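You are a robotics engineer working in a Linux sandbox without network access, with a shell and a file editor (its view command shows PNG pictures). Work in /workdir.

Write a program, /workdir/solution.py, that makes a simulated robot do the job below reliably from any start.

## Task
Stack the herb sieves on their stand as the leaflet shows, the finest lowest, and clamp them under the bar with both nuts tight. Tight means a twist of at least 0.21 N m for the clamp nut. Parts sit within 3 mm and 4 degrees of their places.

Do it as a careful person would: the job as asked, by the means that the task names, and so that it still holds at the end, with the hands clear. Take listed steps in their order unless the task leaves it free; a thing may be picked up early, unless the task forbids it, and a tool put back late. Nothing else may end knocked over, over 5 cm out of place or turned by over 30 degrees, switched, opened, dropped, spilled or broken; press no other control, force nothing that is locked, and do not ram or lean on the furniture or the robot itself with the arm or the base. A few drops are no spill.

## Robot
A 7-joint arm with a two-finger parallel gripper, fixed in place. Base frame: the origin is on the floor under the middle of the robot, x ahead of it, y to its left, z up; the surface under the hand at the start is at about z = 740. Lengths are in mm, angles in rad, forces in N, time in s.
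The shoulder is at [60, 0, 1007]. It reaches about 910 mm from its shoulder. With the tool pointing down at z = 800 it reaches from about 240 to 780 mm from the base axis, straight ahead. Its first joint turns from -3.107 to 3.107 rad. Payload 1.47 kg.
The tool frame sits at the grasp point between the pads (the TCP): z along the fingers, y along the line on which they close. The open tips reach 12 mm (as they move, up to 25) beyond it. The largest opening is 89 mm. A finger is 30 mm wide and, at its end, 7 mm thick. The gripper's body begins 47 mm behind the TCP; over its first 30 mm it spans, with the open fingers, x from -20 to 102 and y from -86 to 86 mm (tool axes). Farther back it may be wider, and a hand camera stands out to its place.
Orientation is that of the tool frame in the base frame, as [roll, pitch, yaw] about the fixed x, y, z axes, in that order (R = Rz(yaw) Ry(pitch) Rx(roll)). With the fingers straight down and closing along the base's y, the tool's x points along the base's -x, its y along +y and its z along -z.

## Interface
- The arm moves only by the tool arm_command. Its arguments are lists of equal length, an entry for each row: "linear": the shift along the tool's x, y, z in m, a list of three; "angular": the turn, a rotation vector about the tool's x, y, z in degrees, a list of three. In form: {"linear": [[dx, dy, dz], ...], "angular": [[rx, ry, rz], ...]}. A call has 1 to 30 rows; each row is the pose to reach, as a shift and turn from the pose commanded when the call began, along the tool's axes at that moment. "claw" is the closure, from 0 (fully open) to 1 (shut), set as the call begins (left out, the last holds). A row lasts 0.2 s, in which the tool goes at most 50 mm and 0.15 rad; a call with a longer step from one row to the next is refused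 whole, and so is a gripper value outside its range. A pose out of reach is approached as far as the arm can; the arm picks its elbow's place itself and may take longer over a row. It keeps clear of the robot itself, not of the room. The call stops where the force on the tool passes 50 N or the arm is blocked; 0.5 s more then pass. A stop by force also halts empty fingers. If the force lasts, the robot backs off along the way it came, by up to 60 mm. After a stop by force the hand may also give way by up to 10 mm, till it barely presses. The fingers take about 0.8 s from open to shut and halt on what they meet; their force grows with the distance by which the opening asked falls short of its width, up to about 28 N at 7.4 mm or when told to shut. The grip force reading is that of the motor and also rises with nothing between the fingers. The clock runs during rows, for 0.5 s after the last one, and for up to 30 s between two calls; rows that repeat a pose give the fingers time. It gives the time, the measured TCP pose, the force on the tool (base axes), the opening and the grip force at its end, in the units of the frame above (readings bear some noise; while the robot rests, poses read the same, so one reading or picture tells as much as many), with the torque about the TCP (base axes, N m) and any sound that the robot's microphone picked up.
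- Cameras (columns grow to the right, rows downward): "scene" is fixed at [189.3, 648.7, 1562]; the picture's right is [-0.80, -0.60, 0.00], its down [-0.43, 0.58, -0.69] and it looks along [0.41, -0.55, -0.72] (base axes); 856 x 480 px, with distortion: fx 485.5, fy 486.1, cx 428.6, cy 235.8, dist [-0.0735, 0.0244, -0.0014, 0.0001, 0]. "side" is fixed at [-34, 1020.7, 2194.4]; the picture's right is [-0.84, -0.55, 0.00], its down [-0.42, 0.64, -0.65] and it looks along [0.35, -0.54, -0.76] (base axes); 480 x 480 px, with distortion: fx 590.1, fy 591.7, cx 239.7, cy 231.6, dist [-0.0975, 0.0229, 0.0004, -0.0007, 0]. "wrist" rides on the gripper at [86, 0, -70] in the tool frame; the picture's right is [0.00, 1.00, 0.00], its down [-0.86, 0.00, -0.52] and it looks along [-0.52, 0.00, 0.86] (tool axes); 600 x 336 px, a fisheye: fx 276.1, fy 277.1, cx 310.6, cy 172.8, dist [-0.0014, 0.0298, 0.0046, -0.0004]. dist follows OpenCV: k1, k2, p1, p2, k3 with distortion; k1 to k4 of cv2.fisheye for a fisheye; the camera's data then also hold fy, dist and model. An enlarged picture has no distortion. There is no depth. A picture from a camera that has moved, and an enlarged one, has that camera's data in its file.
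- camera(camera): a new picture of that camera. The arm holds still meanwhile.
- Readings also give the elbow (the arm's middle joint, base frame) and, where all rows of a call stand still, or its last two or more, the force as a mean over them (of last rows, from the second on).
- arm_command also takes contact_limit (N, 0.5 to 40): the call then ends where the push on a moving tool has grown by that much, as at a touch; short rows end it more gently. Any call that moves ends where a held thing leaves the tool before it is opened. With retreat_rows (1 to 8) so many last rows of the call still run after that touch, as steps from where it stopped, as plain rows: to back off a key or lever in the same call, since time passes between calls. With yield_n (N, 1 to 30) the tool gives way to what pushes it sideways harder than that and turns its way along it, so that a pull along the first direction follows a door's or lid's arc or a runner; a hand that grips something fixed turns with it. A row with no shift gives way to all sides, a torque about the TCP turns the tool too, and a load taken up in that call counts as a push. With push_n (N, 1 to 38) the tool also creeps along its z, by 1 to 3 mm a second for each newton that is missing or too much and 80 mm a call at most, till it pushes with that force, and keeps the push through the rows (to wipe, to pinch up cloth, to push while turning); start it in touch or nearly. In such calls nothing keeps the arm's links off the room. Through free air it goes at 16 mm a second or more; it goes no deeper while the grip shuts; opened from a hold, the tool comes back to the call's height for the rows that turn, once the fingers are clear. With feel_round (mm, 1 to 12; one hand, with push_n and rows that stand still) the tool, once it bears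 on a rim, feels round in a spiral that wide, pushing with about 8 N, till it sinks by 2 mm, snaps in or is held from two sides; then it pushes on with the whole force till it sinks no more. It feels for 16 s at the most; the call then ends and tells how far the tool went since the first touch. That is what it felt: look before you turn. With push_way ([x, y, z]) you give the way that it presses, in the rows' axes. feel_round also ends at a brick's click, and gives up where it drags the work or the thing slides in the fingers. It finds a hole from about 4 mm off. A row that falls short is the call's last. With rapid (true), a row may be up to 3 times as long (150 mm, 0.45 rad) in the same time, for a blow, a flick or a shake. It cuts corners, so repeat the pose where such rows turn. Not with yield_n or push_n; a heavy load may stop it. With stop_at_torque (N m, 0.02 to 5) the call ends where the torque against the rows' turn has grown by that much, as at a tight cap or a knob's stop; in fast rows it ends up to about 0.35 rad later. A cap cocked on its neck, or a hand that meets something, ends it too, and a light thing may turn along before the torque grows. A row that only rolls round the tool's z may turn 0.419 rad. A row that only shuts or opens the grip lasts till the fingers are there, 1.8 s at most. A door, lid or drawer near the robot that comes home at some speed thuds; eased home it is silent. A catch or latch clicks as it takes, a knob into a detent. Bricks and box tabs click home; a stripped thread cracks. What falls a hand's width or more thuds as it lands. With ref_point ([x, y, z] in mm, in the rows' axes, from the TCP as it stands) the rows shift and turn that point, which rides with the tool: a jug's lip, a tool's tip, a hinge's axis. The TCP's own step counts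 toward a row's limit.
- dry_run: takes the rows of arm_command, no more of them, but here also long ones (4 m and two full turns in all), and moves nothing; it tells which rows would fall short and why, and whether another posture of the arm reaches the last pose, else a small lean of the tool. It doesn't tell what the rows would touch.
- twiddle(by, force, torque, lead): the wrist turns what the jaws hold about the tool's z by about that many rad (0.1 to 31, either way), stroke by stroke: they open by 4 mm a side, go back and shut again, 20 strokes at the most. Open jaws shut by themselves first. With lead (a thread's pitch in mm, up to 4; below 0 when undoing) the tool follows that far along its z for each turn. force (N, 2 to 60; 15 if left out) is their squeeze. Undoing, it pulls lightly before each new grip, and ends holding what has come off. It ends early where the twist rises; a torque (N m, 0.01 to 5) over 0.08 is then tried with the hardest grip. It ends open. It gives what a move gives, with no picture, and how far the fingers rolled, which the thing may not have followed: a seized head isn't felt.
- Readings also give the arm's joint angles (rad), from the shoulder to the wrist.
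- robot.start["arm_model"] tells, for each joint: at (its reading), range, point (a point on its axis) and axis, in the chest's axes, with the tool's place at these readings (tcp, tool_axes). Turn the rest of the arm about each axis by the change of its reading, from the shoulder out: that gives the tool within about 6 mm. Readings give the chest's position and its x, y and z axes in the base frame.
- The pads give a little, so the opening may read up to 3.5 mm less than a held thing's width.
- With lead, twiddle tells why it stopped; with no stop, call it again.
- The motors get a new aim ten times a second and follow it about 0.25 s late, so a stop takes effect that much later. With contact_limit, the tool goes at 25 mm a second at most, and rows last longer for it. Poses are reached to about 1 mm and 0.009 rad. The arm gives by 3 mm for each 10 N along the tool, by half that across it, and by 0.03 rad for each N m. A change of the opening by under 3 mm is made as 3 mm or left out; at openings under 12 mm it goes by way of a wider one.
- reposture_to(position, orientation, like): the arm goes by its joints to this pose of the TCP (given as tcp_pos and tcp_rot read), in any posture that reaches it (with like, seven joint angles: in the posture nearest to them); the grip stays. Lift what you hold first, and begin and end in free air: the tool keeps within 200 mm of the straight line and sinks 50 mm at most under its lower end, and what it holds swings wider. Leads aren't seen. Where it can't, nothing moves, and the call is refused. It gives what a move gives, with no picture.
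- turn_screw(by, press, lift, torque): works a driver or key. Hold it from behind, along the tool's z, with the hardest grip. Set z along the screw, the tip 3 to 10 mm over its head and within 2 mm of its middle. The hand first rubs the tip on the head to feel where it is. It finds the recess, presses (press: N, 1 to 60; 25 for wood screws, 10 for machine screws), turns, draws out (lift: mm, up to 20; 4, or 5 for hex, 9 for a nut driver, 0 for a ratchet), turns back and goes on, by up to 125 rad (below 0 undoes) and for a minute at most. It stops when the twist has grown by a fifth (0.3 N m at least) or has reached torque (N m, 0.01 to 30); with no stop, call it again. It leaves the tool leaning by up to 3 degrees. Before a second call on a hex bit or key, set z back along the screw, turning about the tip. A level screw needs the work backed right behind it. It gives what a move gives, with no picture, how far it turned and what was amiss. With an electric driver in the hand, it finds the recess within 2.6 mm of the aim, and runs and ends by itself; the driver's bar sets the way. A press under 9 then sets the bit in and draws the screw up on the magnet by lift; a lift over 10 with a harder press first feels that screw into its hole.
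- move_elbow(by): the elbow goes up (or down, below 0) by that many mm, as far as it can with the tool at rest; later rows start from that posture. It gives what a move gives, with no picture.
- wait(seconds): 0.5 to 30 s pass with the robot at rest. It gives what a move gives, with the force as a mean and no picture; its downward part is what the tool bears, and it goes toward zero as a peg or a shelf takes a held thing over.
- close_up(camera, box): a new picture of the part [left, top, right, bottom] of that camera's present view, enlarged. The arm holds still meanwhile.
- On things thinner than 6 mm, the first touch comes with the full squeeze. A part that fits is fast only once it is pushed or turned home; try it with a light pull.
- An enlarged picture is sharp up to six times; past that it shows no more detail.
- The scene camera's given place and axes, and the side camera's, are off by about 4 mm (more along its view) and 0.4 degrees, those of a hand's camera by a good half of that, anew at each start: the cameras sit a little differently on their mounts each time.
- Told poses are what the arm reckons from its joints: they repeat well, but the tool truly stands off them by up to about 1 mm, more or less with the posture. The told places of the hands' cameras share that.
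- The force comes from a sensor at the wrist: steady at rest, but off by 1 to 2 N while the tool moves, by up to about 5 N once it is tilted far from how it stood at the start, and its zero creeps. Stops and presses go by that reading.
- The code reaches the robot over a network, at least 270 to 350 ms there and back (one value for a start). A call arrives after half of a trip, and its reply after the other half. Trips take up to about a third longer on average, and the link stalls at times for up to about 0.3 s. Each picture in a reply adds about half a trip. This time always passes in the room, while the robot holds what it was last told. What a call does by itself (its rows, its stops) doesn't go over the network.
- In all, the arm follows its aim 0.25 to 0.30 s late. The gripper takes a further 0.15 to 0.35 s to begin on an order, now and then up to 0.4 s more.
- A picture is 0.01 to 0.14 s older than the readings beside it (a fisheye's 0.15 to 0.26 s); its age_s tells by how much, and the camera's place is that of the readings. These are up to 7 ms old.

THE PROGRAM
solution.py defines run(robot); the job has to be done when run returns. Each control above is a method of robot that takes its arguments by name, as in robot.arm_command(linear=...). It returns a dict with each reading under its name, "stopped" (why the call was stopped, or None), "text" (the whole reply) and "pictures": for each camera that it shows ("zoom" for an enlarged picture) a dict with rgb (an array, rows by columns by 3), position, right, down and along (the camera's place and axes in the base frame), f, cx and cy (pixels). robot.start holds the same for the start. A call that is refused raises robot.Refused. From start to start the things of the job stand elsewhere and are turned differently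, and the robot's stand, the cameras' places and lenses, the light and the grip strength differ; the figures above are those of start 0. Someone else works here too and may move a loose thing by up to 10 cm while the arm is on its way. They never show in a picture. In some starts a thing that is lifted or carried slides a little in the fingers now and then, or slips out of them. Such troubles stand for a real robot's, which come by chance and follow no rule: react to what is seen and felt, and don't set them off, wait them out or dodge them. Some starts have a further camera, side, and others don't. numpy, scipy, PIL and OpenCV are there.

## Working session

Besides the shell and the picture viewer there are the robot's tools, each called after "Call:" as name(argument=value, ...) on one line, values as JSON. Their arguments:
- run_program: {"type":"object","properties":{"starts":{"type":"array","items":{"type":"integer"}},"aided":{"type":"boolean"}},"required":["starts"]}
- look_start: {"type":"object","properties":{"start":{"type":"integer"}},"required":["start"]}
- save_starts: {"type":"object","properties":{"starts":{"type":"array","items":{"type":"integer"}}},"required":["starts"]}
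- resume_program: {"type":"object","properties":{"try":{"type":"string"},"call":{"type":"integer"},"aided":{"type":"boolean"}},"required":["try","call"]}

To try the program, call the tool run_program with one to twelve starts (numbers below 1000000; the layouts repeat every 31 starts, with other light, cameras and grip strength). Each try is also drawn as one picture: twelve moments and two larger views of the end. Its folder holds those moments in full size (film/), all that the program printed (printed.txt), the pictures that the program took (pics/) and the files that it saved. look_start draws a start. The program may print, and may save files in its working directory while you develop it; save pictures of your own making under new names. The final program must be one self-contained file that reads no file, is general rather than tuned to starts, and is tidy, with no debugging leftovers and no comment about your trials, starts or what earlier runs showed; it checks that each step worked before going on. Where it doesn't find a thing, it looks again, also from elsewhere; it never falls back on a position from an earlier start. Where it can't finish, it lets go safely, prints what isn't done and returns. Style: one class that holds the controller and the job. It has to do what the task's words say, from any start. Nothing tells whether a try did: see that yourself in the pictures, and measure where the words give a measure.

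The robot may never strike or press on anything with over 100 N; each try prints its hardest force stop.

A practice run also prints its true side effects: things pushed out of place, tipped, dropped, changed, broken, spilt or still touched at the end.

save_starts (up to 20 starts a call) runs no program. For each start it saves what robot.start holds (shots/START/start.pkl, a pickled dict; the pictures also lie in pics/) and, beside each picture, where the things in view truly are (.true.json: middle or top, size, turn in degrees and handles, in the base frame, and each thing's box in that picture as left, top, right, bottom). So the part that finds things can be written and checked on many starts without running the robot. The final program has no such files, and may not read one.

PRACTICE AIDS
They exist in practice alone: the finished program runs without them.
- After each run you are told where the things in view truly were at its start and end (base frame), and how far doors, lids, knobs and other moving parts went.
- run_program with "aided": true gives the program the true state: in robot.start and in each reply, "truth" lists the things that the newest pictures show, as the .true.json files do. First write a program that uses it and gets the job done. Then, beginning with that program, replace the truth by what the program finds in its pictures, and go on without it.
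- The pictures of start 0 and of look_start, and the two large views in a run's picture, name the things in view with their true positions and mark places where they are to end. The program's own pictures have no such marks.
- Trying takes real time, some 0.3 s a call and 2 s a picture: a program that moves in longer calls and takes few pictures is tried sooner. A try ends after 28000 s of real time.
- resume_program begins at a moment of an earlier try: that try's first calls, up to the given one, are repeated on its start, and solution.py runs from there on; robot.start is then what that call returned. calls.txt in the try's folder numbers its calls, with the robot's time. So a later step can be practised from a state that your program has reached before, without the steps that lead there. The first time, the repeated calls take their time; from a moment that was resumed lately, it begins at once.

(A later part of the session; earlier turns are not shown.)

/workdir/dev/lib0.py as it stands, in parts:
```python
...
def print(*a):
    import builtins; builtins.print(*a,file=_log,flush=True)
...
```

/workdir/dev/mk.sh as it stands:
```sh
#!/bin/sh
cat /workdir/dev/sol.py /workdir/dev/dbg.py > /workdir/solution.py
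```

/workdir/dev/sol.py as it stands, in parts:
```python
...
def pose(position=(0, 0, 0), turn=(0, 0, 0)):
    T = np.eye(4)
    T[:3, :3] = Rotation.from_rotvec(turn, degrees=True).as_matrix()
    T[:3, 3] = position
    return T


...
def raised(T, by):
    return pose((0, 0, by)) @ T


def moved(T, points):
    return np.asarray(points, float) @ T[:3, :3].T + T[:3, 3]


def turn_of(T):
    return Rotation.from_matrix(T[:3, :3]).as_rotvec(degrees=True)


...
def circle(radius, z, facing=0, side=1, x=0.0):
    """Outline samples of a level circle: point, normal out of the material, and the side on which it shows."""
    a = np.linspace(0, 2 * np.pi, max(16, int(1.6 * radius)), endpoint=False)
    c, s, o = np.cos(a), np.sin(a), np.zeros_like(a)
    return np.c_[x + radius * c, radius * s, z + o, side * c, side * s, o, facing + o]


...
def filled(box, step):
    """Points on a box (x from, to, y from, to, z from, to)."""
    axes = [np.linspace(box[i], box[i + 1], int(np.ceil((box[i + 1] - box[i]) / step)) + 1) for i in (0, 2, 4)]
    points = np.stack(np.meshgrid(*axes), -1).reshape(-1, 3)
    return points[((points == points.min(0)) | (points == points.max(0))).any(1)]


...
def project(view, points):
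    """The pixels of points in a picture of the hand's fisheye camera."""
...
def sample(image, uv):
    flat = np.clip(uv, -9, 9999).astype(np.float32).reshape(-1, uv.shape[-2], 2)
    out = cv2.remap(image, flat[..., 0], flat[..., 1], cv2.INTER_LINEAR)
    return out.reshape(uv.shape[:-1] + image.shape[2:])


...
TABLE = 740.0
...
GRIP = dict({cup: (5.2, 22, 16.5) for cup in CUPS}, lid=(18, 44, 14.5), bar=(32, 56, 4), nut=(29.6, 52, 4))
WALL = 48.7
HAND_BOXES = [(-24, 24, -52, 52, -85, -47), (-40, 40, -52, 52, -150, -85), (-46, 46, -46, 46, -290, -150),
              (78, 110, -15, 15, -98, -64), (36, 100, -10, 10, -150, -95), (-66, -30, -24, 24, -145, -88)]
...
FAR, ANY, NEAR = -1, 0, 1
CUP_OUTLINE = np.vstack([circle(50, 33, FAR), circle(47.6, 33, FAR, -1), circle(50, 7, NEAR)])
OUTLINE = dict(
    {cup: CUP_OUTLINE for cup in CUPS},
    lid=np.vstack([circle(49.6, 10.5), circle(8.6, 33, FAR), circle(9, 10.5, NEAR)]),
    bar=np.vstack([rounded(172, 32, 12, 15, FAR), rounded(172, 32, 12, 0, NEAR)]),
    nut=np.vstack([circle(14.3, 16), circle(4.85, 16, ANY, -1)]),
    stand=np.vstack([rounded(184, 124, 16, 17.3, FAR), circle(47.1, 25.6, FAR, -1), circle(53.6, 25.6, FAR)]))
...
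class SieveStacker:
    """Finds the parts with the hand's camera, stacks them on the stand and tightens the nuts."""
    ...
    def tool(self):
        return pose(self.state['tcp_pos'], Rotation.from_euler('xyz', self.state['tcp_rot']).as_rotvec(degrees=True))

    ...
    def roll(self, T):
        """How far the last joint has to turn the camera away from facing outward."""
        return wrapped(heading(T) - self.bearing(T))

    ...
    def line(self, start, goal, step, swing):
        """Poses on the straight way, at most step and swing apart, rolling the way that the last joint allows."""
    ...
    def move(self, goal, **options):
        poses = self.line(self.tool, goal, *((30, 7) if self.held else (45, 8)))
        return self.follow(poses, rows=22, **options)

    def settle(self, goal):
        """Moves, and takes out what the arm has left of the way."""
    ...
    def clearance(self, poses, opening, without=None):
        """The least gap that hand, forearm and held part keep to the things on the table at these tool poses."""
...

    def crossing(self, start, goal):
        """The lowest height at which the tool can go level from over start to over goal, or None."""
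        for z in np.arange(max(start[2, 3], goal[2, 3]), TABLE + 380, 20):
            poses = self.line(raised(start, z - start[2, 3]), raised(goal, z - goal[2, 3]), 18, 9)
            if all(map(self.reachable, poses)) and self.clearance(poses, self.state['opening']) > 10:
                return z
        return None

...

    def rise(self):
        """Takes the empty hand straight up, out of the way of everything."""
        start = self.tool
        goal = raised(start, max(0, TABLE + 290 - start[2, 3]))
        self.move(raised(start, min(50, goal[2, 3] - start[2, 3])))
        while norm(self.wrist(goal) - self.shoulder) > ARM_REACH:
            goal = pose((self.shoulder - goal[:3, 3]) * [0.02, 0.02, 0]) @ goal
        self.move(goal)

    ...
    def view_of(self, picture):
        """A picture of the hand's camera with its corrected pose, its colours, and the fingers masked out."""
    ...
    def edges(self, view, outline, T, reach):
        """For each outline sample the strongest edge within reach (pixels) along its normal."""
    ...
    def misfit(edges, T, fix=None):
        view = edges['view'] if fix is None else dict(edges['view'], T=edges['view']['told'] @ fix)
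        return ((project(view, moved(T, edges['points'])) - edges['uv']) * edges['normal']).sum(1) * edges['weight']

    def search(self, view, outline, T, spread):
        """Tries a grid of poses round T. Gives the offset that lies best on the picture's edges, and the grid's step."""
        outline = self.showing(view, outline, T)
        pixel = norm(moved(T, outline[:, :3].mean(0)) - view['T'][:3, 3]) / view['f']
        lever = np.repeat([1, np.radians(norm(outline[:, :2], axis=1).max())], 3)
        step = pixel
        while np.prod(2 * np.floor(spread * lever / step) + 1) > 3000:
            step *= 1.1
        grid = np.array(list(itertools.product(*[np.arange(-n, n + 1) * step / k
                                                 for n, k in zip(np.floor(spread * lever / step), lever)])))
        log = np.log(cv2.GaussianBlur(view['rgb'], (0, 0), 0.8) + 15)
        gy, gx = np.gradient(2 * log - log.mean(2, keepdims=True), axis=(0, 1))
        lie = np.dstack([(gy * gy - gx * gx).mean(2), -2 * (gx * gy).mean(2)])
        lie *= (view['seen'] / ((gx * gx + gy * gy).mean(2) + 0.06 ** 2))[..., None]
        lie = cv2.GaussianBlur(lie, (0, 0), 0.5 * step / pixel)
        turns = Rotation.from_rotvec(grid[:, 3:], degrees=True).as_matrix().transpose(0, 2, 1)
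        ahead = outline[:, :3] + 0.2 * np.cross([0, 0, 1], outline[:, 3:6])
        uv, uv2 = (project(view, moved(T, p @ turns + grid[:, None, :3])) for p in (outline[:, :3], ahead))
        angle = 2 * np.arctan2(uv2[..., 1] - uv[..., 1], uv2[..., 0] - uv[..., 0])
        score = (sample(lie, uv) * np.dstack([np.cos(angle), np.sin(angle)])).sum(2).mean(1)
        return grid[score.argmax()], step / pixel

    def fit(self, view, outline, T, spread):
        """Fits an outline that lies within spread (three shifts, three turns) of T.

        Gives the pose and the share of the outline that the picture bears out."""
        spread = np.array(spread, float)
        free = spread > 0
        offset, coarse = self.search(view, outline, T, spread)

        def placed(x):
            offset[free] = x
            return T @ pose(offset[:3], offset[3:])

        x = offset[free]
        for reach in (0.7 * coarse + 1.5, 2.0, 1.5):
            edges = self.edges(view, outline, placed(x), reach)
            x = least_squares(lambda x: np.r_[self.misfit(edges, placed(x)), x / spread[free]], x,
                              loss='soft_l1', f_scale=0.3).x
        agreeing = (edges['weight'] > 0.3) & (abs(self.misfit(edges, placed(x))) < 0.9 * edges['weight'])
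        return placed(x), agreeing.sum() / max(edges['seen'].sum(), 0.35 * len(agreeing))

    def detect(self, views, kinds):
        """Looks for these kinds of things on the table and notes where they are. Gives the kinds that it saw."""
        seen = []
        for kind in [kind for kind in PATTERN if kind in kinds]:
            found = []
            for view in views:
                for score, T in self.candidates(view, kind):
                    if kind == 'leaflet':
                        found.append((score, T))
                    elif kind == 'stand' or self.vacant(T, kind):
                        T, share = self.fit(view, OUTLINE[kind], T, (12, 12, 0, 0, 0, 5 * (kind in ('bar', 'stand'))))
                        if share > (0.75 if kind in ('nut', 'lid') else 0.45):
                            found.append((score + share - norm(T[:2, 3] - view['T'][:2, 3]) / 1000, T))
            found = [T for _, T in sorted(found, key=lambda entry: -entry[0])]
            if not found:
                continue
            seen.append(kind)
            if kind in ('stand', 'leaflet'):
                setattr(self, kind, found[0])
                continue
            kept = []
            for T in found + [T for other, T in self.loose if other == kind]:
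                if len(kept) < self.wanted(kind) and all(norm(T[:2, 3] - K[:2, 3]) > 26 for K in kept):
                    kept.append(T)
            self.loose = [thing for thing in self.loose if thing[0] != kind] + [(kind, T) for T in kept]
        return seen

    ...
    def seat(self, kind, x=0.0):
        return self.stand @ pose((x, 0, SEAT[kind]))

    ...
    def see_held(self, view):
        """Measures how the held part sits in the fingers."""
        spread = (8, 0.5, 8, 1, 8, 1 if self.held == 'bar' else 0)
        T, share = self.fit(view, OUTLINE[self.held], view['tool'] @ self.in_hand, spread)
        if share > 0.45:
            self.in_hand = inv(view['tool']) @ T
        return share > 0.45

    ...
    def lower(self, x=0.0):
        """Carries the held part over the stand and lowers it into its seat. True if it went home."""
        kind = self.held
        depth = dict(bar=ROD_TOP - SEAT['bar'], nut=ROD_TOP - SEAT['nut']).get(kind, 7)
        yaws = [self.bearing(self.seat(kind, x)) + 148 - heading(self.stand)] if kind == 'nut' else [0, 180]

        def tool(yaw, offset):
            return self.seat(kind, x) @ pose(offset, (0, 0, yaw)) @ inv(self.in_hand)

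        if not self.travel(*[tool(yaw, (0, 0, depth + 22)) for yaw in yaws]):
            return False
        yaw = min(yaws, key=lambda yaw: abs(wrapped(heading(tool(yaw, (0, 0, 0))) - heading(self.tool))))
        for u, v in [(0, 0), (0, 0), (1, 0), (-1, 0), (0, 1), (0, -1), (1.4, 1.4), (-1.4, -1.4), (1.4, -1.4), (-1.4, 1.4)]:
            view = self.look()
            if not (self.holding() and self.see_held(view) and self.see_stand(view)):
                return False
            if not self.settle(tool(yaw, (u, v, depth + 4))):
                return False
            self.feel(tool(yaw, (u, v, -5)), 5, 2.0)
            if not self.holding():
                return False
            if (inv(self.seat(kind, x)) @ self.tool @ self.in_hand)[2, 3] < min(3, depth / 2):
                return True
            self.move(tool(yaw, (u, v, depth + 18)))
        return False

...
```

View /tmp/a.png

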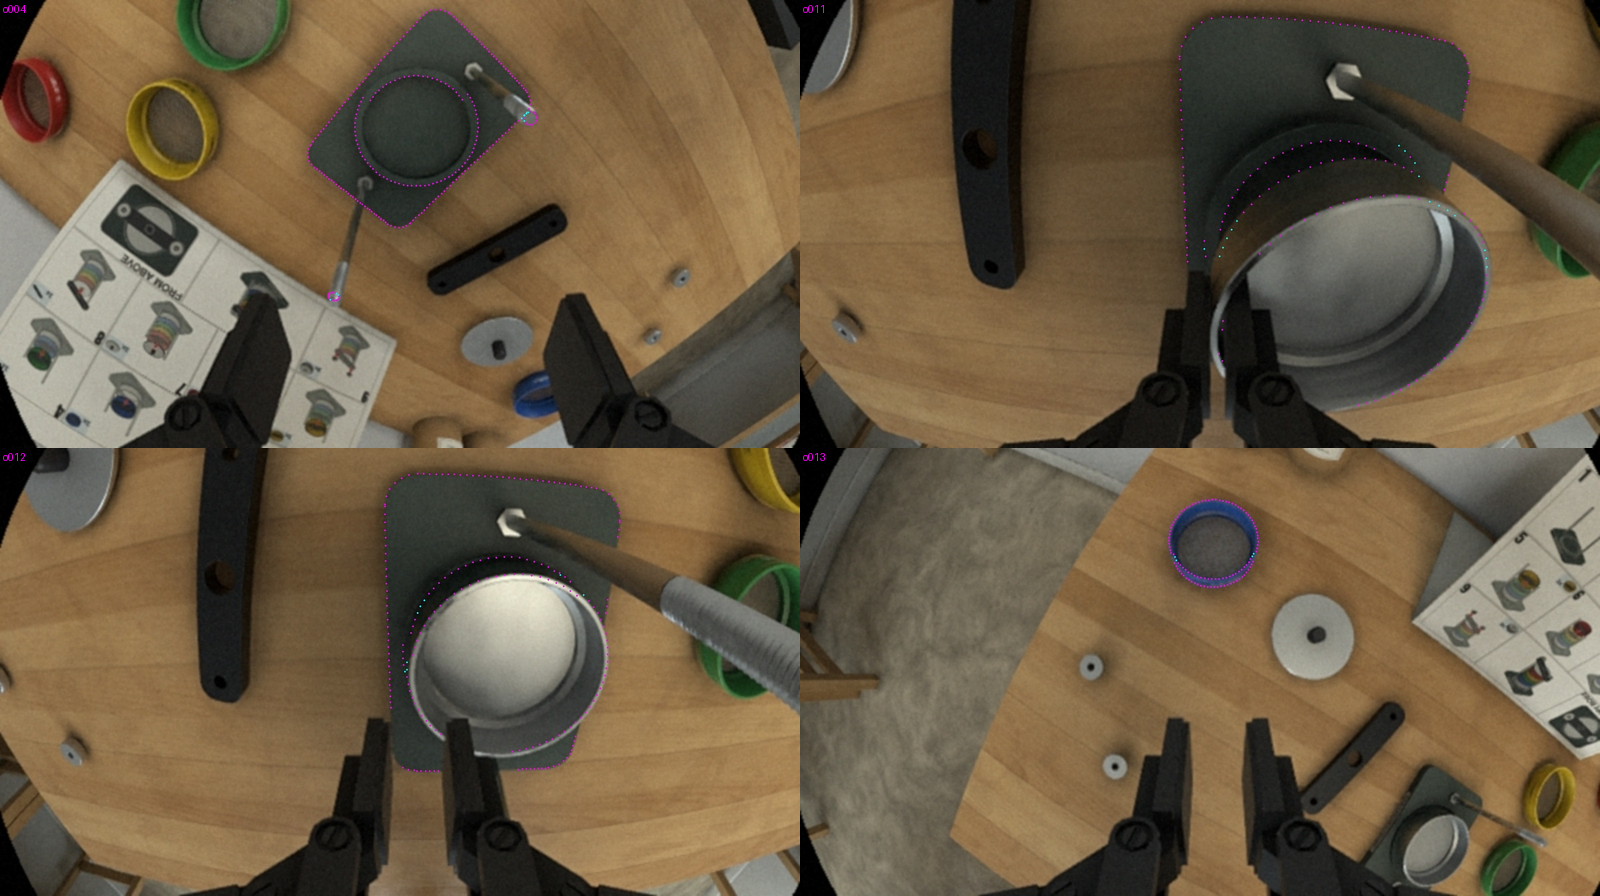

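```bash
cd /workdir; cat > dev/off.py <<'E'
import sys,pickle,glob,time,os; sys.path.insert(0,'/workdir/dev')
from sol import *
from PIL import Image
np.set_printoptions(precision=2, suppress=True, linewidth=190)
def load(run,n):
    d=pickle.load(open(glob.glob('/workdir/runs/%03d_*/v%03d.pkl'%(run,n) if isinstance(run,int) else '/workdir/runs/%s/v%03d.pkl'%(run,n))[0],'rb'))
    S=SieveStacker.__new__(SieveStacker); S.__dict__.update(d['me']); S.state=d['state']
    S.body=np.vstack([filled(box,14) for box in HAND_BOXES])
    v=S.view_of(d['pic']); v['truth']=d['truth']; return S,v
def unwrap(v,T,z=33,r0=42,r1=56,k=10,n=800):
    a,r=np.meshgrid(np.linspace(0,2*np.pi,n),np.arange(r0,r1,1/k))
    im=sample(v['rgb'],project(v,moved(T,np.dstack([r*np.cos(a),r*np.sin(a),0*r+z])))).astype(np.uint8)
    return im
def overlay(S,v,outline,T,k=2):
    im=cv2.resize(v['rgb'].astype(np.uint8),None,fx=k,fy=k,interpolation=cv2.INTER_CUBIC)
    e=S.edges(v,outline,T,1.5)
    for u,w,s in zip(project(v,moved(T,e['points'])),e['weight'],e['seen']):
        if s: cv2.circle(im,tuple(np.round(k*u+(k-1)/2).astype(int)),1,(255,0,255) if w>0.3 else (0,255,255),-1)
    return im
E
cat > /tmp/t4.py <<'E'
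import sys; sys.path.insert(0,'/workdir/dev')
from off import *
ims=[]
S,v=load(9,11); ims.append(unwrap(v,v['tool']@S.in_hand))
S,v=load(9,12); ims.append(unwrap(v,S.seat('pan')))
S,v=load(9,10); ims.append(unwrap(v,pose((424.3,-387.4,740))))
import vt
for n,sg in ((20,1),(49,-1),(77,1),(105,1)):
    p=vt.load('/workdir/runs/005_start8/pics/%03d_wrist'%n); S.fix=np.eye(4); v=S.view_of(p)
    T=v['tool']@pose((0,sg*48.7,41),(180,0,0)); T,q=S.fit(v,np.vstack([circle(50,33),circle(47.6,33,0,-1)]),T,(4,4,4,0,0,0)); print((inv(v['tool'])@T)[:3,3],q)
    ims.append(unwrap(v,T))
for im in ims:
    for r in (47.6,50): im[int((r-42)*10),::12]=(255,0,255)
Image.fromarray(np.vstack(ims)).save('/tmp/a.png')
E
python3 /tmp/t4.py
```

```text
[-0.57 44.35 42.37] 0.7419354838709677
[ -0.71 -50.55  41.87] 0.6324786324786325
[-1.01 44.63 41.56] 0.7419354838709677
[-0.23 44.59 41.32] 0.8064516129032258
```

View /tmp/a.png

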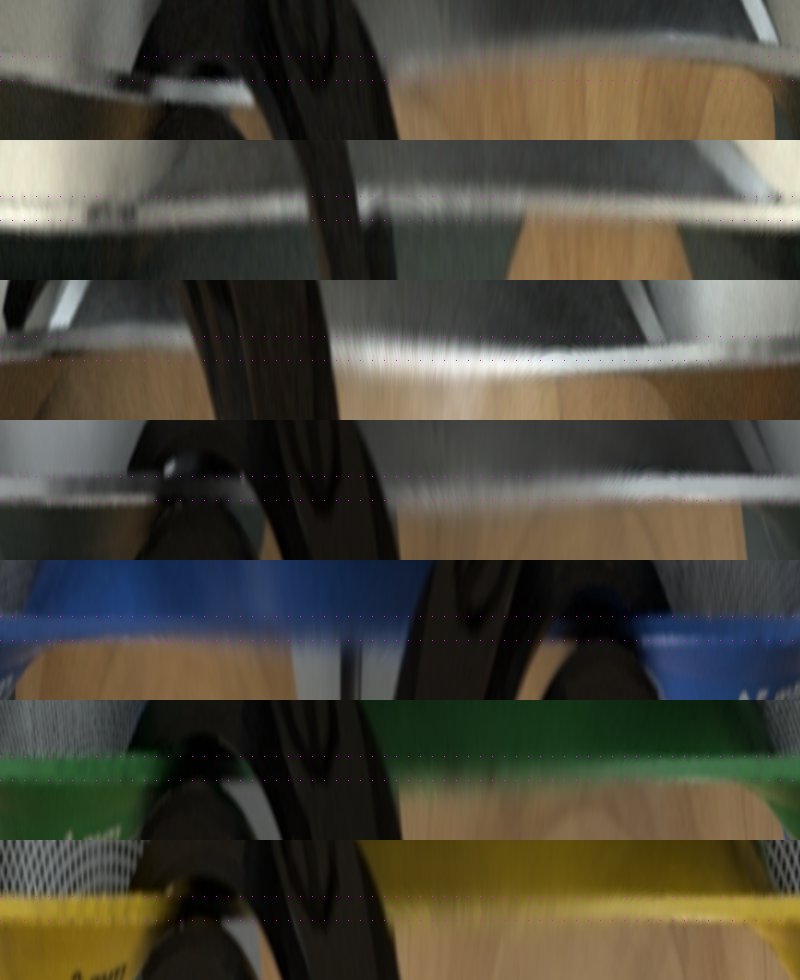

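```bash
cd /workdir; python3 - <<'E'
import re
s=open('dev/sol.py').read()
def rep(a,b,cnt=1):
    global s
    assert a in s, a
    s=s.replace(a,b) if cnt==0 else s.replace(a,b,cnt)
rep("WALL = 48.7","WALL = 47.6")
rep("circle(50, 33, FAR), circle(47.6, 33, FAR, -1), circle(50, 7, NEAR)","circle(50, 33), circle(47.6, 33, ANY, -1), circle(50, 7, NEAR)")
rep('''        """Tries a grid of poses round T. Gives the offset that lies best on the picture's edges, and the grid's step."""''',
'''        """Tries a grid of poses round T. Gives the offsets that lie best on the picture's edges, and the grid's step."""''')
rep('''        return grid[score.argmax()], step / pixel
''','''        best = []
        while len(best) < 3 and score.max() > 0:
            best.append(grid[score.argmax()])
            score[abs((grid - best[-1]) * lever).max(1) < 2.5 * step] = 0
        return best, step / pixel
''')
a=s.index("        spread = np.array(spread, float)\n"); b=s.index("    def detect(")
s=s[:a]+'''        spread = np.array(spread, float)
        offsets, coarse = self.search(view, outline, T, spread)
        axes, fits = np.eye(6)[:, spread > 0], []

        def placed(x):
            return T @ pose(*np.split(axes @ x, 2))

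        for x in np.array(offsets + [np.zeros(6)]) @ axes:
            for reach in (0.7 * coarse + 1.2, 1.8, 1.5):
                edges = self.edges(view, outline, placed(x), reach)
                x = least_squares(lambda x: np.r_[self.misfit(edges, placed(x)), x / (spread @ axes)], x,
                                  loss='soft_l1', f_scale=0.3, xtol=1e-3).x
            closeness = np.exp(-(self.misfit(edges, placed(x)) / (edges['weight'] + 1e-6) / 1.2) ** 2)
            support = (closeness * np.minimum(2 * edges['weight'], 1)).sum()
            fits.append((placed(x), support / max(edges['seen'].sum(), 0.35 * len(closeness))))
        return max(fits, key=lambda fit: fit[1])

'''+s[b:]
a=s.index("    def crossing("); b=s.index("    def rise(")
s=s[:a]+'''    def passable(self, start, goal):
        poses = [start] + self.line(start, goal, 18, 9)
        return all(map(self.reachable, poses[1:])) and self.clearance(poses, self.state['opening']) > 10

    def crossing(self, start, goal):
        """The corners of a way that goes up, across and down, no higher than it has to, or None."""
        if self.passable(start, goal):
            return [goal]
        low, high = sorted((start[2, 3], goal[2, 3]))
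        for z in np.r_[np.arange(high, TABLE + 380, 20), np.arange(high - 30, low, -30), low]:
            corners = [raised(T, z - T[2, 3]) for T in (start, goal)]
            if self.passable(*corners):
                return corners + [goal]
        return None

    def travel(self, *goals):
        """Goes over and round the things on the table to whichever of these poses is easiest to get to."""
        start, routes = self.tool, []
        for goal in filter(self.reachable, goals):
            aside = 140 * goal[:3, 1] * [1, 1, 0]
            inward = [pose((self.shoulder - T[:3, 3]) * [0.25, 0.25, 0]) @ T for T in (start, goal)]
            for via in ([], [pose(aside) @ goal], [pose(-aside) @ goal], inward[:1], inward[1:]):
                stops = [start] + via + [goal]
                legs = [self.crossing(a, b) for a, b in zip(stops, stops[1:])]
                if all(legs):
                    corners = sum(legs, [])
                    climb = max(T[2, 3] for T in corners + [start]) - max(start[2, 3], goal[2, 3])
                    routes.append((climb + 40 * len(via) + 0.15 * abs(self.roll(goal)), corners))
                    if climb <= 40:
                        break
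        if not routes:
            raise RuntimeError('there is no free way for the arm')
        corners = min(routes, key=lambda route: route[0])[1]
        return all(self.move(corner) for corner in corners if norm(corner - self.tool) > 2 or corner is corners[-1])

'''+s[b:]
rep('''            if not self.settle(tool(yaw, (u, v, depth + 4))):
                return False
''','''            if not all(self.move(tool(yaw, (u, v, depth + gap))) for gap in (12, 7, 3)):
                return False
''')
open('dev/sol.py','w').write(s)
E
cat > /tmp/t4.py <<'E'
import sys; sys.path.insert(0,'/workdir/dev')
from off import *
S,v=load(9,11); S.in_hand=pose((0,47.6,41),(180,0,0)); t=time.time(); print(S.see_held(v),S.in_hand[:3,3],turn_of(pose(turn=(180,0,0))@S.in_hand),time.time()-t)
S,v=load(9,12); T,q=S.fit(v,OUTLINE['pan'],S.seat('pan'),(2,2,8,6,6,0)); d=inv(S.seat('pan'))@T; print(d[:3,3],turn_of(d),q)
for r,n in ((9,9),(9,10),(8,11),(8,12)):
    S,v=load(r,n); T0=[T for k,T in S.loose if k=='pan'][0]; T,q=S.fit(v,OUTLINE['pan'],T0,(8,8,0,0,0,0)); print(T[:3,3],q)
import vt
for n,sg in ((20,1),(49,-1),(77,1),(105,1)):
    p=vt.load('/workdir/runs/005_start8/pics/%03d_wrist'%n); S.fix=np.eye(4); S.state['opening']=5; v=S.view_of(p)
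    T=v['tool']@pose((0,sg*47.6-3,41),(180,0,0)); T,q=S.fit(v,OUTLINE['pan'],T,(8,0.5,8,1,8,0)); H=inv(v['tool'])@T; print(H[:3,3],turn_of(pose(turn=(180,0,0))@H),q)
E
python3 /tmp/t4.py; dev/mk.sh
```

```text
True [-0.34 46.25 41.14] [-0.21 -0.06  0.  ] 0.16062164306640625
[0.68 0.27 0.02] [-0.21  0.3   0.  ] 0.9023649523361129
[ 424.1  -388.32  740.  ] 0.8981217713664379
[ 423.94 -388.62  740.  ] 0.8425618805464367
[ 486.93 -339.02  740.  ] 0.7744859414452215
[ 487.12 -338.41  740.  ] 0.6996158408056125
[-0.97 44.3  42.28] [0.07 0.57 0.  ] 0.8592462533706414
[ -0.89 -50.33  41.68] [-0.45  0.42 -0.  ] 0.7094783121738615
[-1.08 44.45 41.31] [ 0.06  0.22 -0.  ] 0.7964511548475888
[-0.23 44.3  41.01] [0.17 0.13 0.  ] 0.8239194462411324
```

Call:
run_program(starts=[0], aided=true)

```text
start 0: the program ran to its end; ended at 232 s after 154 calls; force stops 0; side effects: none; picture: runs/010_start0/film.png
truly, at the start (base frame, mm): sieve stand middle [554.0, -31.0, 832.0], turned 179.0 degrees; catch pan middle [424.0, -387.0, 756.0], turned 154.0 degrees; blue sieve middle [733.0, 399.0, 756.0], turned 49.0 degrees; green sieve middle [573.0, -225.0, 756.0], turned -90.0 degrees; yellow sieve middle [706.0, -224.0, 756.0], turned -80.0 degrees; red sieve middle [797.0, -423.0, 756.0], turned -132.0 degrees; sieve lid middle [700.0, 245.0, 756.0], turned 19.0 degrees; clamp bar middle [602.0, 128.0, 747.0], turned -14.0 degrees; clamp nut middle [453.0, 368.0, 748.0], turned 105.0 degrees; clamp nut middle [539.0, 449.0, 748.0], turned 139.0 degrees
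truly, at the end (base frame, mm): sieve stand middle [554.0, -31.0, 832.0], turned 179.0 degrees; catch pan middle [555.0, -31.0, 775.0], turned -159.0 degrees; blue sieve middle [555.0, -32.0, 801.0], turned 19.0 degrees; green sieve middle [555.0, -33.0, 827.0], turned -69.0 degrees; yellow sieve middle [555.0, -34.0, 853.0], turned -66.0 degrees; red sieve middle [866.0, -461.0, 756.0], turned -125.0 degrees; sieve lid middle [700.0, 245.0, 756.0], turned 19.0 degrees; clamp bar middle [602.0, 128.0, 747.0], turned -14.0 degrees; clamp nut middle [453.0, 368.0, 748.0], turned 105.0 degrees; clamp nut middle [539.0, 449.0, 748.0], turned 139.0 degrees; leaflet middle [887.0, -68.0, 873.0], turned -89.0 degrees
EXC )
                  ~~~~~~~~~~~~~~^^^^^^^
  File "solution.py", line 809, in g
    try: r = f(self, *a, **k)
             ~^^^^^^^^^^^^^^^
  File "solution.py", line 631, in plan_grip
    raise RuntimeError(f'the hand cannot get at the {kind} part')
RuntimeError: the hand cannot get at the red part
```

```bash
cd /workdir; cat > dev/lg.sh <<'E'
#!/bin/sh
# compact log: lg.sh file
sed -e 's/  */ /g' -e 's/stopped in row \([0-9]*\): the force on the tool changed.*/touch \1/' -e "s/{'contact_limit': \([0-9.]*\)}/CL\1/" -e "s/{'claw': \([0-9]\.[0-9][0-9]\?\)[0-9]*}/claw\1/" -e 's/ q *$//' -e 's/ \. arm_c/ ./' "$1" | grep -v -e '> see_' -e '> detect' -e '< travel' -e '< let_go' -e '> let_go' -e '< fetch' -e '> fetch' -e '< locate' -e '> plan_grip' -e '> locate' -e '< stack'
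E
chmod +x dev/lg.sh; dev/lg.sh runs/010_start0/log.txt | cut -c1-170 | sed -n '30,215p'
```

```text
 ~ fit 16 <555.7 -31.8 738.8 y-1.4 s0.0> d [-0.2 -1.1 0. ] [ 0. 0. -0.] q 0.84
 ~ fit 16 <555.8 -31.8 738.8 y-1.4 s0.0> d [-0.1 -1. 0. ] [ 0. 0. -0.] q 0.96
< calibrate True fix [-0.6 -0.8 -1.4] [-0.22, -0.19, -0.02] stand <554.4 -31.4 740.0 y-1.4 s0.1>
> stack (pan) t=34
 . 1 <554.3 -31.6 1030.1 y131.0 s0.1> F [0.5, -0.4, -0.3] T [0.07, 0.09, -0.01] op 88.8
 . 1 <554.5 -31.6 1029.6 y131.6 s0.2> F [-0.4, -0.2, -0.1] T [0.04, -0.04, -0.01] op 88.8
 . repos <379.2 -338.3 1060.5 y-46.8 s31.1> F [-0.4, -0.2, -0.1] T [0.02, -0.05, 0.03] op 88.8 q [-1.3, -0.5, 0.5, 2.4, 0.4, 0.7, -0.3] 
 * look 8 
 < detect (pan) <554.4 -31.4 740.0 y-1.4 s0.1><791.0 -81.0 740.0 y90.0 s0.0>pan<424.3 -387.3 740.0 y0.0 s0.0>
 < plan_grip (<459.0 -354.7 781.1 y-46.7 s0.0> True) 
 > pick ((pan <424.3 -387.3 740.0 y0.0 s0.0>) <459.0 -354.7 781.1 y-46.7 s0.0>) t=41
 . 2 claw0.75 <379.5 -338.1 1060.3 y-46.7 s31.1> F [-0.3, 0.0, -0.2] T [-0.01, -0.04, 0.01] op 22.4
 > travel (<459.0 -354.7 814.6 y-46.7 s0.0>) t=43
 . 6 <458.9 -355.4 814.8 y-46.8 s0.1> F [-0.5, 0.1, -0.1] T [-0.02, -0.07, -0.01] op 22.4
 * look 9 catch pan(424, -387, 740) t0
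 ~ fit 236 <424.2 -388.5 740.0 y0.0 s0.0> d [-0.1 -1.3 0. ] [0. 0. 0.] q 0.88
 . 1 <458.3 -354.7 813.9 y-46.8 s0.1> F [-0.6, 0.1, -0.6] T [-0.01, -0.08, -0.01] op 22.4
 . 7 CL5 <458.9 -356.4 780.9 y-46.8 s0.1> F [-0.2, -0.1, -0.4] T [0.01, -0.01, -0.01] op 22.4
 * look 10 catch pan(424, -387, 740) t0
 ~ fit 236 <424.0 -388.5 740.0 y0.0 s0.0> d [-0.2 0. 0. ] [0. 0. 0.] q 0.80
 . 1 <458.4 -355.4 781.2 y-46.8 s0.4> F [-0.1, -0.1, -0.2] T [0.01, 0.0, -0.01] op 22.4
 . 2 claw1.0 <458.4 -355.3 781.2 y-46.8 s0.3> F [-0.2, -0.1, -0.1] T [0.05, -0.03, -0.02] op 4.8
 . 2 <459.5 -356.3 828.6 y-46.7 s0.3> F [0.0, -0.4, -1.7] T [0.1, -0.03, -0.01] op 4.8
 < pick True [ 0. 47.6 41.1] [ 0. -0. -0.]
 > lower () t=55
 > travel (<555.4 16.0 829.2 y-1.4 s0.1> <553.1 -79.2 829.0 y178.6 s0.1>) t=55
 . 3 <458.9 -356.0 890.2 y-46.8 s0.2> F [-0.3, -0.3, -1.6] T [0.08, -0.08, -0.01] op 4.8
 . 13 <553.8 16.7 887.5 y-1.3 s0.2> F [0.0, -0.2, -1.4] T [0.09, 0.01, -0.01] op 4.8
 . 2 <555.4 15.9 829.2 y-1.3 s0.2> F [-0.4, -0.3, -1.6] T [0.11, -0.03, -0.01] op 4.8
 * look 11 stand(554, -31, 740) t0 catch pan(554, -32, 783) t1
 ~ fit 236 <553.5 -33.2 782.9 y-1.3 s0.4> d [-0.3 1.3 -5. ] [-0.1 0.5 -0. ] q 0.78
 < see_held True [-0.3 46.3 46.1] [-0.1 0.5 -0. ]
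 ~ fit 327 <554.2 -32.2 740.0 y-1.4 s0.1> d [-0.2 -0.8 0. ] [-0. -0. -0.1] q 0.82
 < see_stand True 
 . 1 <555.7 13.3 825.2 y-1.3 s0.7> F [0.1, -0.3, -1.4] T [0.11, 0.01, -0.01] op 4.8
 . 1 <554.6 13.6 818.3 y-1.3 s0.6> F [0.0, -0.2, -1.6] T [0.09, 0.01, -0.01] op 4.8
 . 1 <555.6 14.2 815.8 y-1.3 s0.7> F [0.1, 0.1, -1.6] T [0.04, 0.03, -0.01] op 4.8
 . 8 CL5 <555.6 15.8 808.3 y-1.7 s0.7> F [0.0, 2.4, 0.5] T [0.03, 0.04, -0.03] op 4.8 q STOP touch 7
 . 1 <554.5 11.3 829.9 y-1.2 s0.6> F [-0.1, -0.6, -1.8] T [0.14, 0.0, -0.01] op 4.8
 * look 12 stand(554, -31, 740) t0 catch pan(554, -35, 784) t0
 ~ fit 236 <553.6 -36.7 784.2 y-1.2 s0.0> d [-0.1 -0.1 0.8] [-0.4 0.2 -0. ] q 0.81
 < see_held True [-0.4 46.4 45.3] [-0.6 0.7 0. ]
 ~ fit 327 <554.1 -31.3 740.0 y-1.3 s0.1> d [-0.1 0.9 0. ] [0. 0. 0.1] q 0.88
 < see_stand True 
 . 1 <555.4 14.8 824.4 y-1.7 s0.8> F [-0.3, -0.1, -1.5] T [0.08, -0.03, -0.01] op 4.8
 . 1 <554.9 14.7 818.7 y-1.2 s1.3> F [-0.1, -0.4, -1.5] T [0.12, -0.01, 0.0] op 4.8
 . 1 <554.5 14.2 815.1 y-1.2 s0.8> F [0.3, -0.9, -1.3] T [0.18, 0.04, -0.01] op 4.8
 . 8 CL5 <555.0 15.5 808.7 y-1.2 s0.9> F [0.0, 1.5, -0.8] T [0.15, 0.08, -0.04] op 4.8 q STOP touch 6
 . 1 <555.2 13.1 830.1 y-1.6 s1.0> F [0.2, -0.7, -1.6] T [0.15, 0.03, -0.01] op 4.8
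 * look 13 stand(554, -31, 740) t0 catch pan(554, -33, 782) t1
 ~ fit 236 <553.9 -34.4 783.2 y-1.5 s0.7> d [ 0.1 0.3 -0.6] [ 0.6 -0.1 -0. ] q 0.79
 < see_held True [-0.3 46.1 45.9] [ 0. 0.6 -0. ]
 ~ fit 327 <553.9 -30.7 740.0 y-1.4 s0.1> d [-0.2 0.6 0. ] [ 0. -0. -0.] q 0.92
 < see_stand True 
 . 1 <555.4 15.4 823.6 y-1.5 s0.8> F [-0.3, -0.4, -1.8] T [0.13, -0.05, 0.0] op 4.8
 . 1 <555.4 15.6 819.2 y-1.0 s0.7> F [0.1, -0.3, -1.7] T [0.1, 0.01, -0.02] op 4.8
 . 1 <556.6 14.2 815.0 y-1.6 s0.3> F [0.0, -0.4, -1.5] T [0.13, 0.0, -0.01] op 4.8
 . 8 CL5 <556.0 16.4 804.6 y-1.6 s0.5> F [-0.1, -0.4, 0.0] T [0.08, 0.04, -0.02] op 4.8 q STOP touch 8
 < lower True 
 . 2 claw0.79 <555.8 16.4 804.6 y-1.5 s1.1> F [-0.4, -0.7, -0.7] T [0.11, -0.06, -0.01] op 17.9
 . 1 <555.9 15.9 844.2 y-1.5 s1.2> F [0.1, -0.4, 0.0] T [0.04, 0.04, -0.01] op 17.9
 > sits (pan) t=85
 . 1 <555.6 15.7 869.3 y-1.6 s1.1> F [0.1, -0.6, -0.3] T [0.1, 0.01, -0.01] op 17.9
 * look 14 stand(554, -31, 740) t0 catch pan(555, -31, 759) t0
 ~ fit 327 <554.3 -31.3 740.0 y-1.4 s0.1> d [ 0.4 -0.6 0. ] [ 0. -0. -0.] q 0.93
 < see_stand True 
 ~ fit 236 <554.7 -31.9 758.4 y-1.4 s0.3> d [ 0.4 -0.5 -0.6] [-0.1 0.4 0. ] q 0.88
 < sits True 
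> stack (blue) t=86
 . 2 <555.6 16.4 919.3 y-1.5 s1.1> F [0.2, -0.8, -0.2] T [0.12, 0.04, -0.01] op 17.9
 . 3 <556.5 15.6 1030.3 y-1.4 s0.9> F [-0.2, 0.0, -0.6] T [0.01, -0.01, -0.01] op 17.9
 . repos <568.2 299.6 1059.8 y30.4 s31.0> F [-0.1, -0.4, -1.0] T [0.08, -0.07, 0.0] op 17.9 q [0.2, 0.0, 0.4, 2.0, 0.0, 0.6, 0.0] 
 * look 15 
 < detect (blue) <554.3 -31.3 740.0 y-1.4 s0.1><791.0 -81.0 740.0 y90.0 s0.0>blue<732.9 398.8 740.0 y0.0 s0.0>
 < plan_grip (<697.8 431.0 783.7 y45.7 s15.0> False) 
 > pick ((blue <732.9 398.8 740.0 y0.0 s0.0>) <697.8 431.0 783.7 y45.7 s15.0>) t=92
 . 2 claw0.75 <568.4 299.2 1059.8 y30.4 s31.0> F [-0.3, -0.5, -1.0] T [0.1, -0.09, 0.0] op 22.0
 > travel (<697.8 431.0 817.2 y45.7 s15.0>) t=94
 . 7 <698.9 430.3 820.2 y45.5 s15.2> F [-0.1, -0.6, 0.8] T [0.07, -0.01, -0.02] op 22.0
 * look 16 blue(733, 399, 740) t0
 ~ fit 236 <731.9 398.0 740.0 y0.0 s0.0> d [-1. -0.8 0. ] [0. 0. 0.] q 0.60
 . 1 <696.8 430.6 814.6 y46.0 s14.6> F [-0.2, -0.3, -0.7] T [0.07, -0.02, -0.01] op 22.0
 . 7 CL5 <695.9 430.3 782.9 y45.4 s15.1> F [-0.1, -0.5, -0.2] T [0.07, 0.0, 0.0] op 22.0
 * look 17 blue(733, 399, 740) t0
 ~ fit 236 <732.5 397.8 740.0 y0.0 s0.0> d [ 0.5 -0.2 0. ] [0. 0. 0.] q 0.78
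 . 1 <697.5 429.9 784.0 y45.5 s15.0> F [-0.1, -0.4, -0.8] T [0.07, -0.02, -0.01] op 22.0
 . 2 claw1.0 <697.5 429.9 784.0 y45.5 s15.0> F [-0.1, 0.0, -0.7] T [0.07, 0.03, -0.01] op 5.2
 . 2 <697.1 429.4 831.8 y45.5 s14.9> F [-0.3, -0.4, -2.2] T [0.12, -0.03, -0.02] op 5.2
 < pick True [-9.8 47.6 42.6] [ 0. 15. 0.]
 > set_down () t=105
 > travel (<524.3 327.3 831.7 y45.5 s15.0>) t=105
 . 7 <524.9 326.9 831.1 y45.5 s15.0> F [-0.2, -0.5, -1.5] T [0.1, 0.0, -0.01] op 5.2
 . 1 <525.0 327.6 801.9 y45.5 s15.1> F [0.0, -0.3, -1.2] T [0.1, 0.03, 0.0] op 5.2
 . 10 CL4 <524.0 327.2 783.7 y45.5 s15.0> F [0.1, -0.2, 0.0] T [0.06, 0.01, -0.01] op 5.2 q STOP touch 10
 < set_down None 
 . 2 claw0.79 <524.0 327.2 783.7 y45.5 s15.0> F [-0.3, -0.1, -0.2] T [0.03, -0.04, -0.02] op 17.9
 . 1 <524.0 327.6 823.9 y45.5 s15.1> F [0.2, -0.3, -0.7] T [0.07, 0.01, -0.02] op 17.9
 . 2 <523.2 327.5 873.6 y45.5 s15.0> F [-0.3, -0.4, -0.9] T [0.09, -0.06, -0.02] op 17.9
 . 4 <524.0 326.7 1029.8 y45.5 s15.0> F [0.1, -0.6, -0.8] T [0.11, 0.01, 0.0] op 17.9
 . repos <498.8 258.7 1059.5 y30.8 s31.1> F [-0.4, -0.3, -0.7] T [0.05, -0.07, -0.02] op 17.9 q [0.5, -0.3, 0.0, 2.3, 0.0, 0.6, -0.0] 
 * look 18 
 < detect (blue) <554.3 -31.3 740.0 y-1.4 s0.1><791.0 -81.0 740.0 y90.0 s0.0>blue<559.9 296.8 740.0 y0.0 s0.0>
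 < plan_grip (<535.6 337.8 781.1 y30.7 s0.0> True) 
 > pick ((blue <559.9 296.8 740.0 y0.0 s0.0>) <535.6 337.8 781.1 y30.7 s0.0>) t=118
 . 2 claw0.75 <499.0 259.0 1060.0 y30.9 s31.0> F [-0.3, -0.1, -0.8] T [0.04, -0.07, -0.02] op 22.0
 > travel (<535.6 337.8 814.6 y30.7 s0.0>) t=120
 . 6 <535.1 338.6 814.1 y30.5 s0.1> F [-0.4, -0.3, -0.3] T [0.06, -0.04, 0.0] op 22.0
 * look 19 blue(561, 297, 740) t0 nut(453, 368, 740) t0
 ~ fit 236 <561.0 296.1 740.0 y0.0 s0.0> d [ 1.1 -0.8 0. ] [0. 0. 0.] q 0.78
 . 1 <537.5 337.2 814.4 y30.5 s0.1> F [-0.3, -0.3, -0.4] T [0.05, -0.03, 0.0] op 22.0
 . 7 CL5 <536.7 336.3 781.5 y31.0 s0.1> F [-0.4, -0.1, 0.0] T [0.01, -0.05, -0.01] op 22.0
 * look 20 blue(561, 297, 740) t0 nut(453, 368, 740) t0
 ~ fit 236 <560.8 296.1 740.0 y0.0 s0.0> d [-0.3 0. 0. ] [0. 0. 0.] q 0.78
 . 1 <535.9 337.2 781.9 y30.5 s0.4> F [0.0, -0.7, -0.3] T [0.11, 0.0, -0.01] op 22.0
 . 2 claw1.0 <536.0 337.3 781.7 y30.5 s0.4> F [-0.4, -0.9, -0.2] T [0.14, -0.01, -0.02] op 5.2
 . 2 <536.1 337.6 829.3 y30.5 s0.4> F [-0.2, 0.0, -0.9] T [0.04, 0.0, -0.01] op 5.2
 < pick True [ 0. 47.6 41.1] [0. 0. 0.]
 > lower () t=131
 > travel (<555.3 16.1 855.2 y-1.4 s0.1> <553.0 -79.1 855.0 y178.6 s0.1>) t=131
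 . 11 <555.7 16.0 856.0 y-1.1 s0.2> F [-0.2, -0.3, -0.9] T [0.1, -0.01, -0.01] op 5.2
 * look 21 stand(554, -31, 740) t0 catch pan(555, -31, 759) t0 blue(555, -32, 814) t1
 ~ fit 236 <554.8 -34.3 813.3 y-1.1 s0.0> d [ 0. 0.2 -1.6] [-0.6 -0.3 0. ] q 0.64
 < see_held True [ 0. 47.4 42.7] [-0.6 -0.3 0. ]
 ~ fit 327 <554.7 -31.9 740.0 y-1.5 s0.1> d [ 0.5 -0.5 0. ] [-0. 0. -0.1] q 0.91
 < see_stand True 
 . 1 <556.9 15.3 846.9 y-1.7 s0.6> F [0.1, 0.0, -0.9] T [0.06, 0.01, -0.01] op 5.2
 . 1 <555.1 14.6 841.5 y-1.5 s0.8> F [-0.4, -0.4, -1.2] T [0.12, -0.04, -0.01] op 5.2
 . 1 <556.8 15.1 839.3 y-1.5 s0.8> F [0.2, -0.4, -1.1] T [0.11, 0.04, -0.01] op 5.2
 . 8 CL5 <555.8 15.0 826.9 y-1.5 s0.7> F [-0.3, -0.1, 0.2] T [0.0, 0.05, -0.01] op 5.2 q STOP touch 8
 < lower True 
 . 2 claw0.79 <556.0 14.3 826.6 y-1.5 s0.7> F [-0.2, -0.2, -0.4] T [0.03, -0.02, -0.01] op 17.9
 . 1 <556.1 14.5 867.6 y-1.5 s0.6> F [-0.6, -0.5, 0.2] T [0.09, -0.06, -0.02] op 17.9
 > sits (blue) t=143
 . 1 <555.1 14.2 894.1 y-1.5 s0.7> F [-0.4, -0.3, -0.2] T [0.05, -0.04, -0.02] op 17.9
 * look 22 stand(554, -31, 740) t0 catch pan(555, -31, 759) t0 blue(554, -32, 785) t0
 ~ fit 327 <554.6 -31.2 740.0 y-1.5 s0.1> d [-0.2 0.6 0. ] [-0. 0. 0.] q 0.91
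 < see_stand True 
 ~ fit 236 <555.1 -33.0 785.1 y-1.5 s0.8> d [ 0.6 -1.7 0.1] [ 0.2 -0.6 -0. ] q 0.77
 < sits True 
> stack (green) t=144
 . 2 <555.6 13.9 943.7 y-1.5 s0.6> F [0.0, -0.6, -0.6] T [0.1, 0.0, 0.0] op 17.9
 . 2 <554.5 13.9 1030.0 y-1.5 s0.7> F [-0.4, -0.2, -0.5] T [0.04, -0.04, -0.02] op 17.9
 . repos <511.0 -199.5 1060.3 y-23.8 s31.1> F [-0.6, 0.1, -0.3] T [-0.02, -0.08, 0.0] op 17.9 q [-0.9, -0.4, 0.5, 2.3, 0.3, 0.6, -0.2] 
 * look 23 
 < detect (green) <554.6 -31.2 740.0 y-1.5 s0.1><791.0 -81.0 740.0 y90.0 s0.0>green<574.1 -224.3 740.0 y0.0 s0.0>
 < plan_grip (<593.2 -180.7 781.1 y-23.6 s0.0> True) 
 > pick ((green <574.1 -224.3 740.0 y0.0 s0.0>) <593.2 -180.7 781.1 y-23.6 s0.0>) t=150
 . 2 claw0.75 <511.2 -199.2 1060.5 y-23.8 s31.1> F [-0.6, 0.1, -0.4] T [-0.03, -0.09, 0.0] op 22.0
 > travel (<593.2 -180.7 814.6 y-23.6 s0.0>) t=152
 . 6 <593.3 -179.9 813.7 y-23.5 s0.2> F [0.2, 0.6, -0.4] T [-0.06, 0.02, -0.01] op 22.0
 * look 24 green(573, -225, 740) t0
 ~ fit 236 <572.8 -226.5 740.0 y0.0 s0.0> d [-1.3 -2.2 0. ] [0. 0. 0.] q 0.79
 . 1 <591.5 -182.9 815.2 y-23.5 s0.4> F [0.1, -0.1, -0.2] T [0.03, 0.02, -0.01] op 22.0
 . 7 CL5 <591.9 -183.1 780.5 y-23.6 s0.3> F [-0.5, -0.3, 0.2] T [0.06, -0.07, 0.0] op 22.0
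 * look 25 green(573, -225, 740) t0
 ~ fit 236 <572.8 -226.1 740.0 y0.0 s0.0> d [-0. 0.4 0. ] [0. 0. 0.] q 0.79
 . 1 <591.1 -181.9 780.9 y-23.5 s0.0> F [0.1, 0.2, -0.6] T [0.0, 0.0, 0.0] op 22.0
 . 2 claw1.0 <591.0 -182.1 781.5 y-23.5 s0.2> F [0.1, -0.5, 0.2] T [0.08, 0.02, 0.0] op 4.8
 . 2 <591.2 -181.8 828.5 y-23.5 s0.3> F [-0.3, -0.6, -0.9] T [0.11, -0.06, -0.02] op 4.8
 < pick True [ 0. 47.6 41.1] [ 0. -0. -0.]
 > lower () t=163
 > travel (<555.6 16.1 881.2 y-1.5 s0.1> <553.2 -79.1 881.0 y178.5 s0.1>) t=163
 . 2 <590.8 -182.0 881.6 y-23.5 s0.3> F [-0.3, 0.0, -0.9] T [0.04, -0.04, -0.01] op 4.8
 . 7 <556.9 15.5 881.2 y-1.6 s0.1> F [0.0, -0.4, -0.9] T [0.09, 0.01, -0.01] op 4.8
 . 1 <556.6 17.1 880.8 y-1.6 s0.2> F [-0.1, 0.0, -1.2] T [0.04, -0.01, -0.01] op 4.8
 * look 26 stand(554, -31, 740) t0 catch pan(555, -31, 759) t0 blue(554, -32, 785) t0 green(555, -30, 839) t0
 ~ fit 236 <554.8 -32.1 838.8 y-1.6 s0.0> d [-0.2 1.3 -0.6] [-0.2 0. 0. ] q 0.70
 < see_held True [-0.2 46.3 41.7] [-0.2 0. -0. ]
 ~ fit 327 <554.5 -31.8 740.0 y-1.6 s0.1> d [-0.1 -0.5 0. ] [-0. -0. -0.1] q 0.92
 < see_stand True 
 . 1 <555.0 14.0 872.2 y-1.6 s0.2> F [-0.4, -0.3, -0.9] T [0.08, -0.04, -0.01] op 4.8
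 . 1 <556.7 13.9 867.1 y-1.6 s0.1> F [-0.4, 0.0, -1.5] T [0.04, -0.05, -0.01] op 4.8
 . 1 <554.6 14.1 863.3 y-1.6 s0.5> F [-0.2, 0.0, -1.2] T [0.04, -0.02, -0.01] op 4.8
 . 8 CL5 <556.4 14.6 852.6 y-1.6 s0.4> F [-0.3, -0.1, 0.6] T [-0.02, 0.06, -0.03] op 4.8 q STOP touch 8
 < lower True 
 . 2 claw0.79 <556.4 14.6 852.5 y-1.6 s0.4> F [-0.2, -0.5, -0.1] T [0.07, -0.02, -0.01] op 17.9
 . 1 <555.5 14.0 892.4 y-1.7 s0.4> F [-0.4, 0.2, -0.4] T [-0.03, -0.05, -0.01] op 17.9
 > sits (green) t=176
 . 1 <555.5 14.1 921.3 y-1.6 s0.5> F [-0.5, -0.6, 0.0] T [0.08, -0.06, -0.02] op 17.9
 * look 27 stand(554, -31, 740) t0 catch pan(555, -31, 759) t0 blue(555, -32, 785) t0 green(555, -33, 811) t0
 ~ fit 327 <553.9 -31.3 740.0 y-1.5 s0.1> d [-0.6 0.5 0. ] [ 0. -0. 0.1] q 0.93
 < see_stand True 
 ~ fit 236 <554.7 -33.4 810.4 y-1.5 s0.8> d [ 0.9 -2. -0.6] [ 0.4 -0.5 -0. ] q 0.81
 < sits True 
> stack (yellow) t=178
 . 2 <555.8 15.1 971.4 y-1.6 s0.5> F [-0.2, -0.4, -0.5] T [0.06, -0.03, -0.01] op 17.9
```

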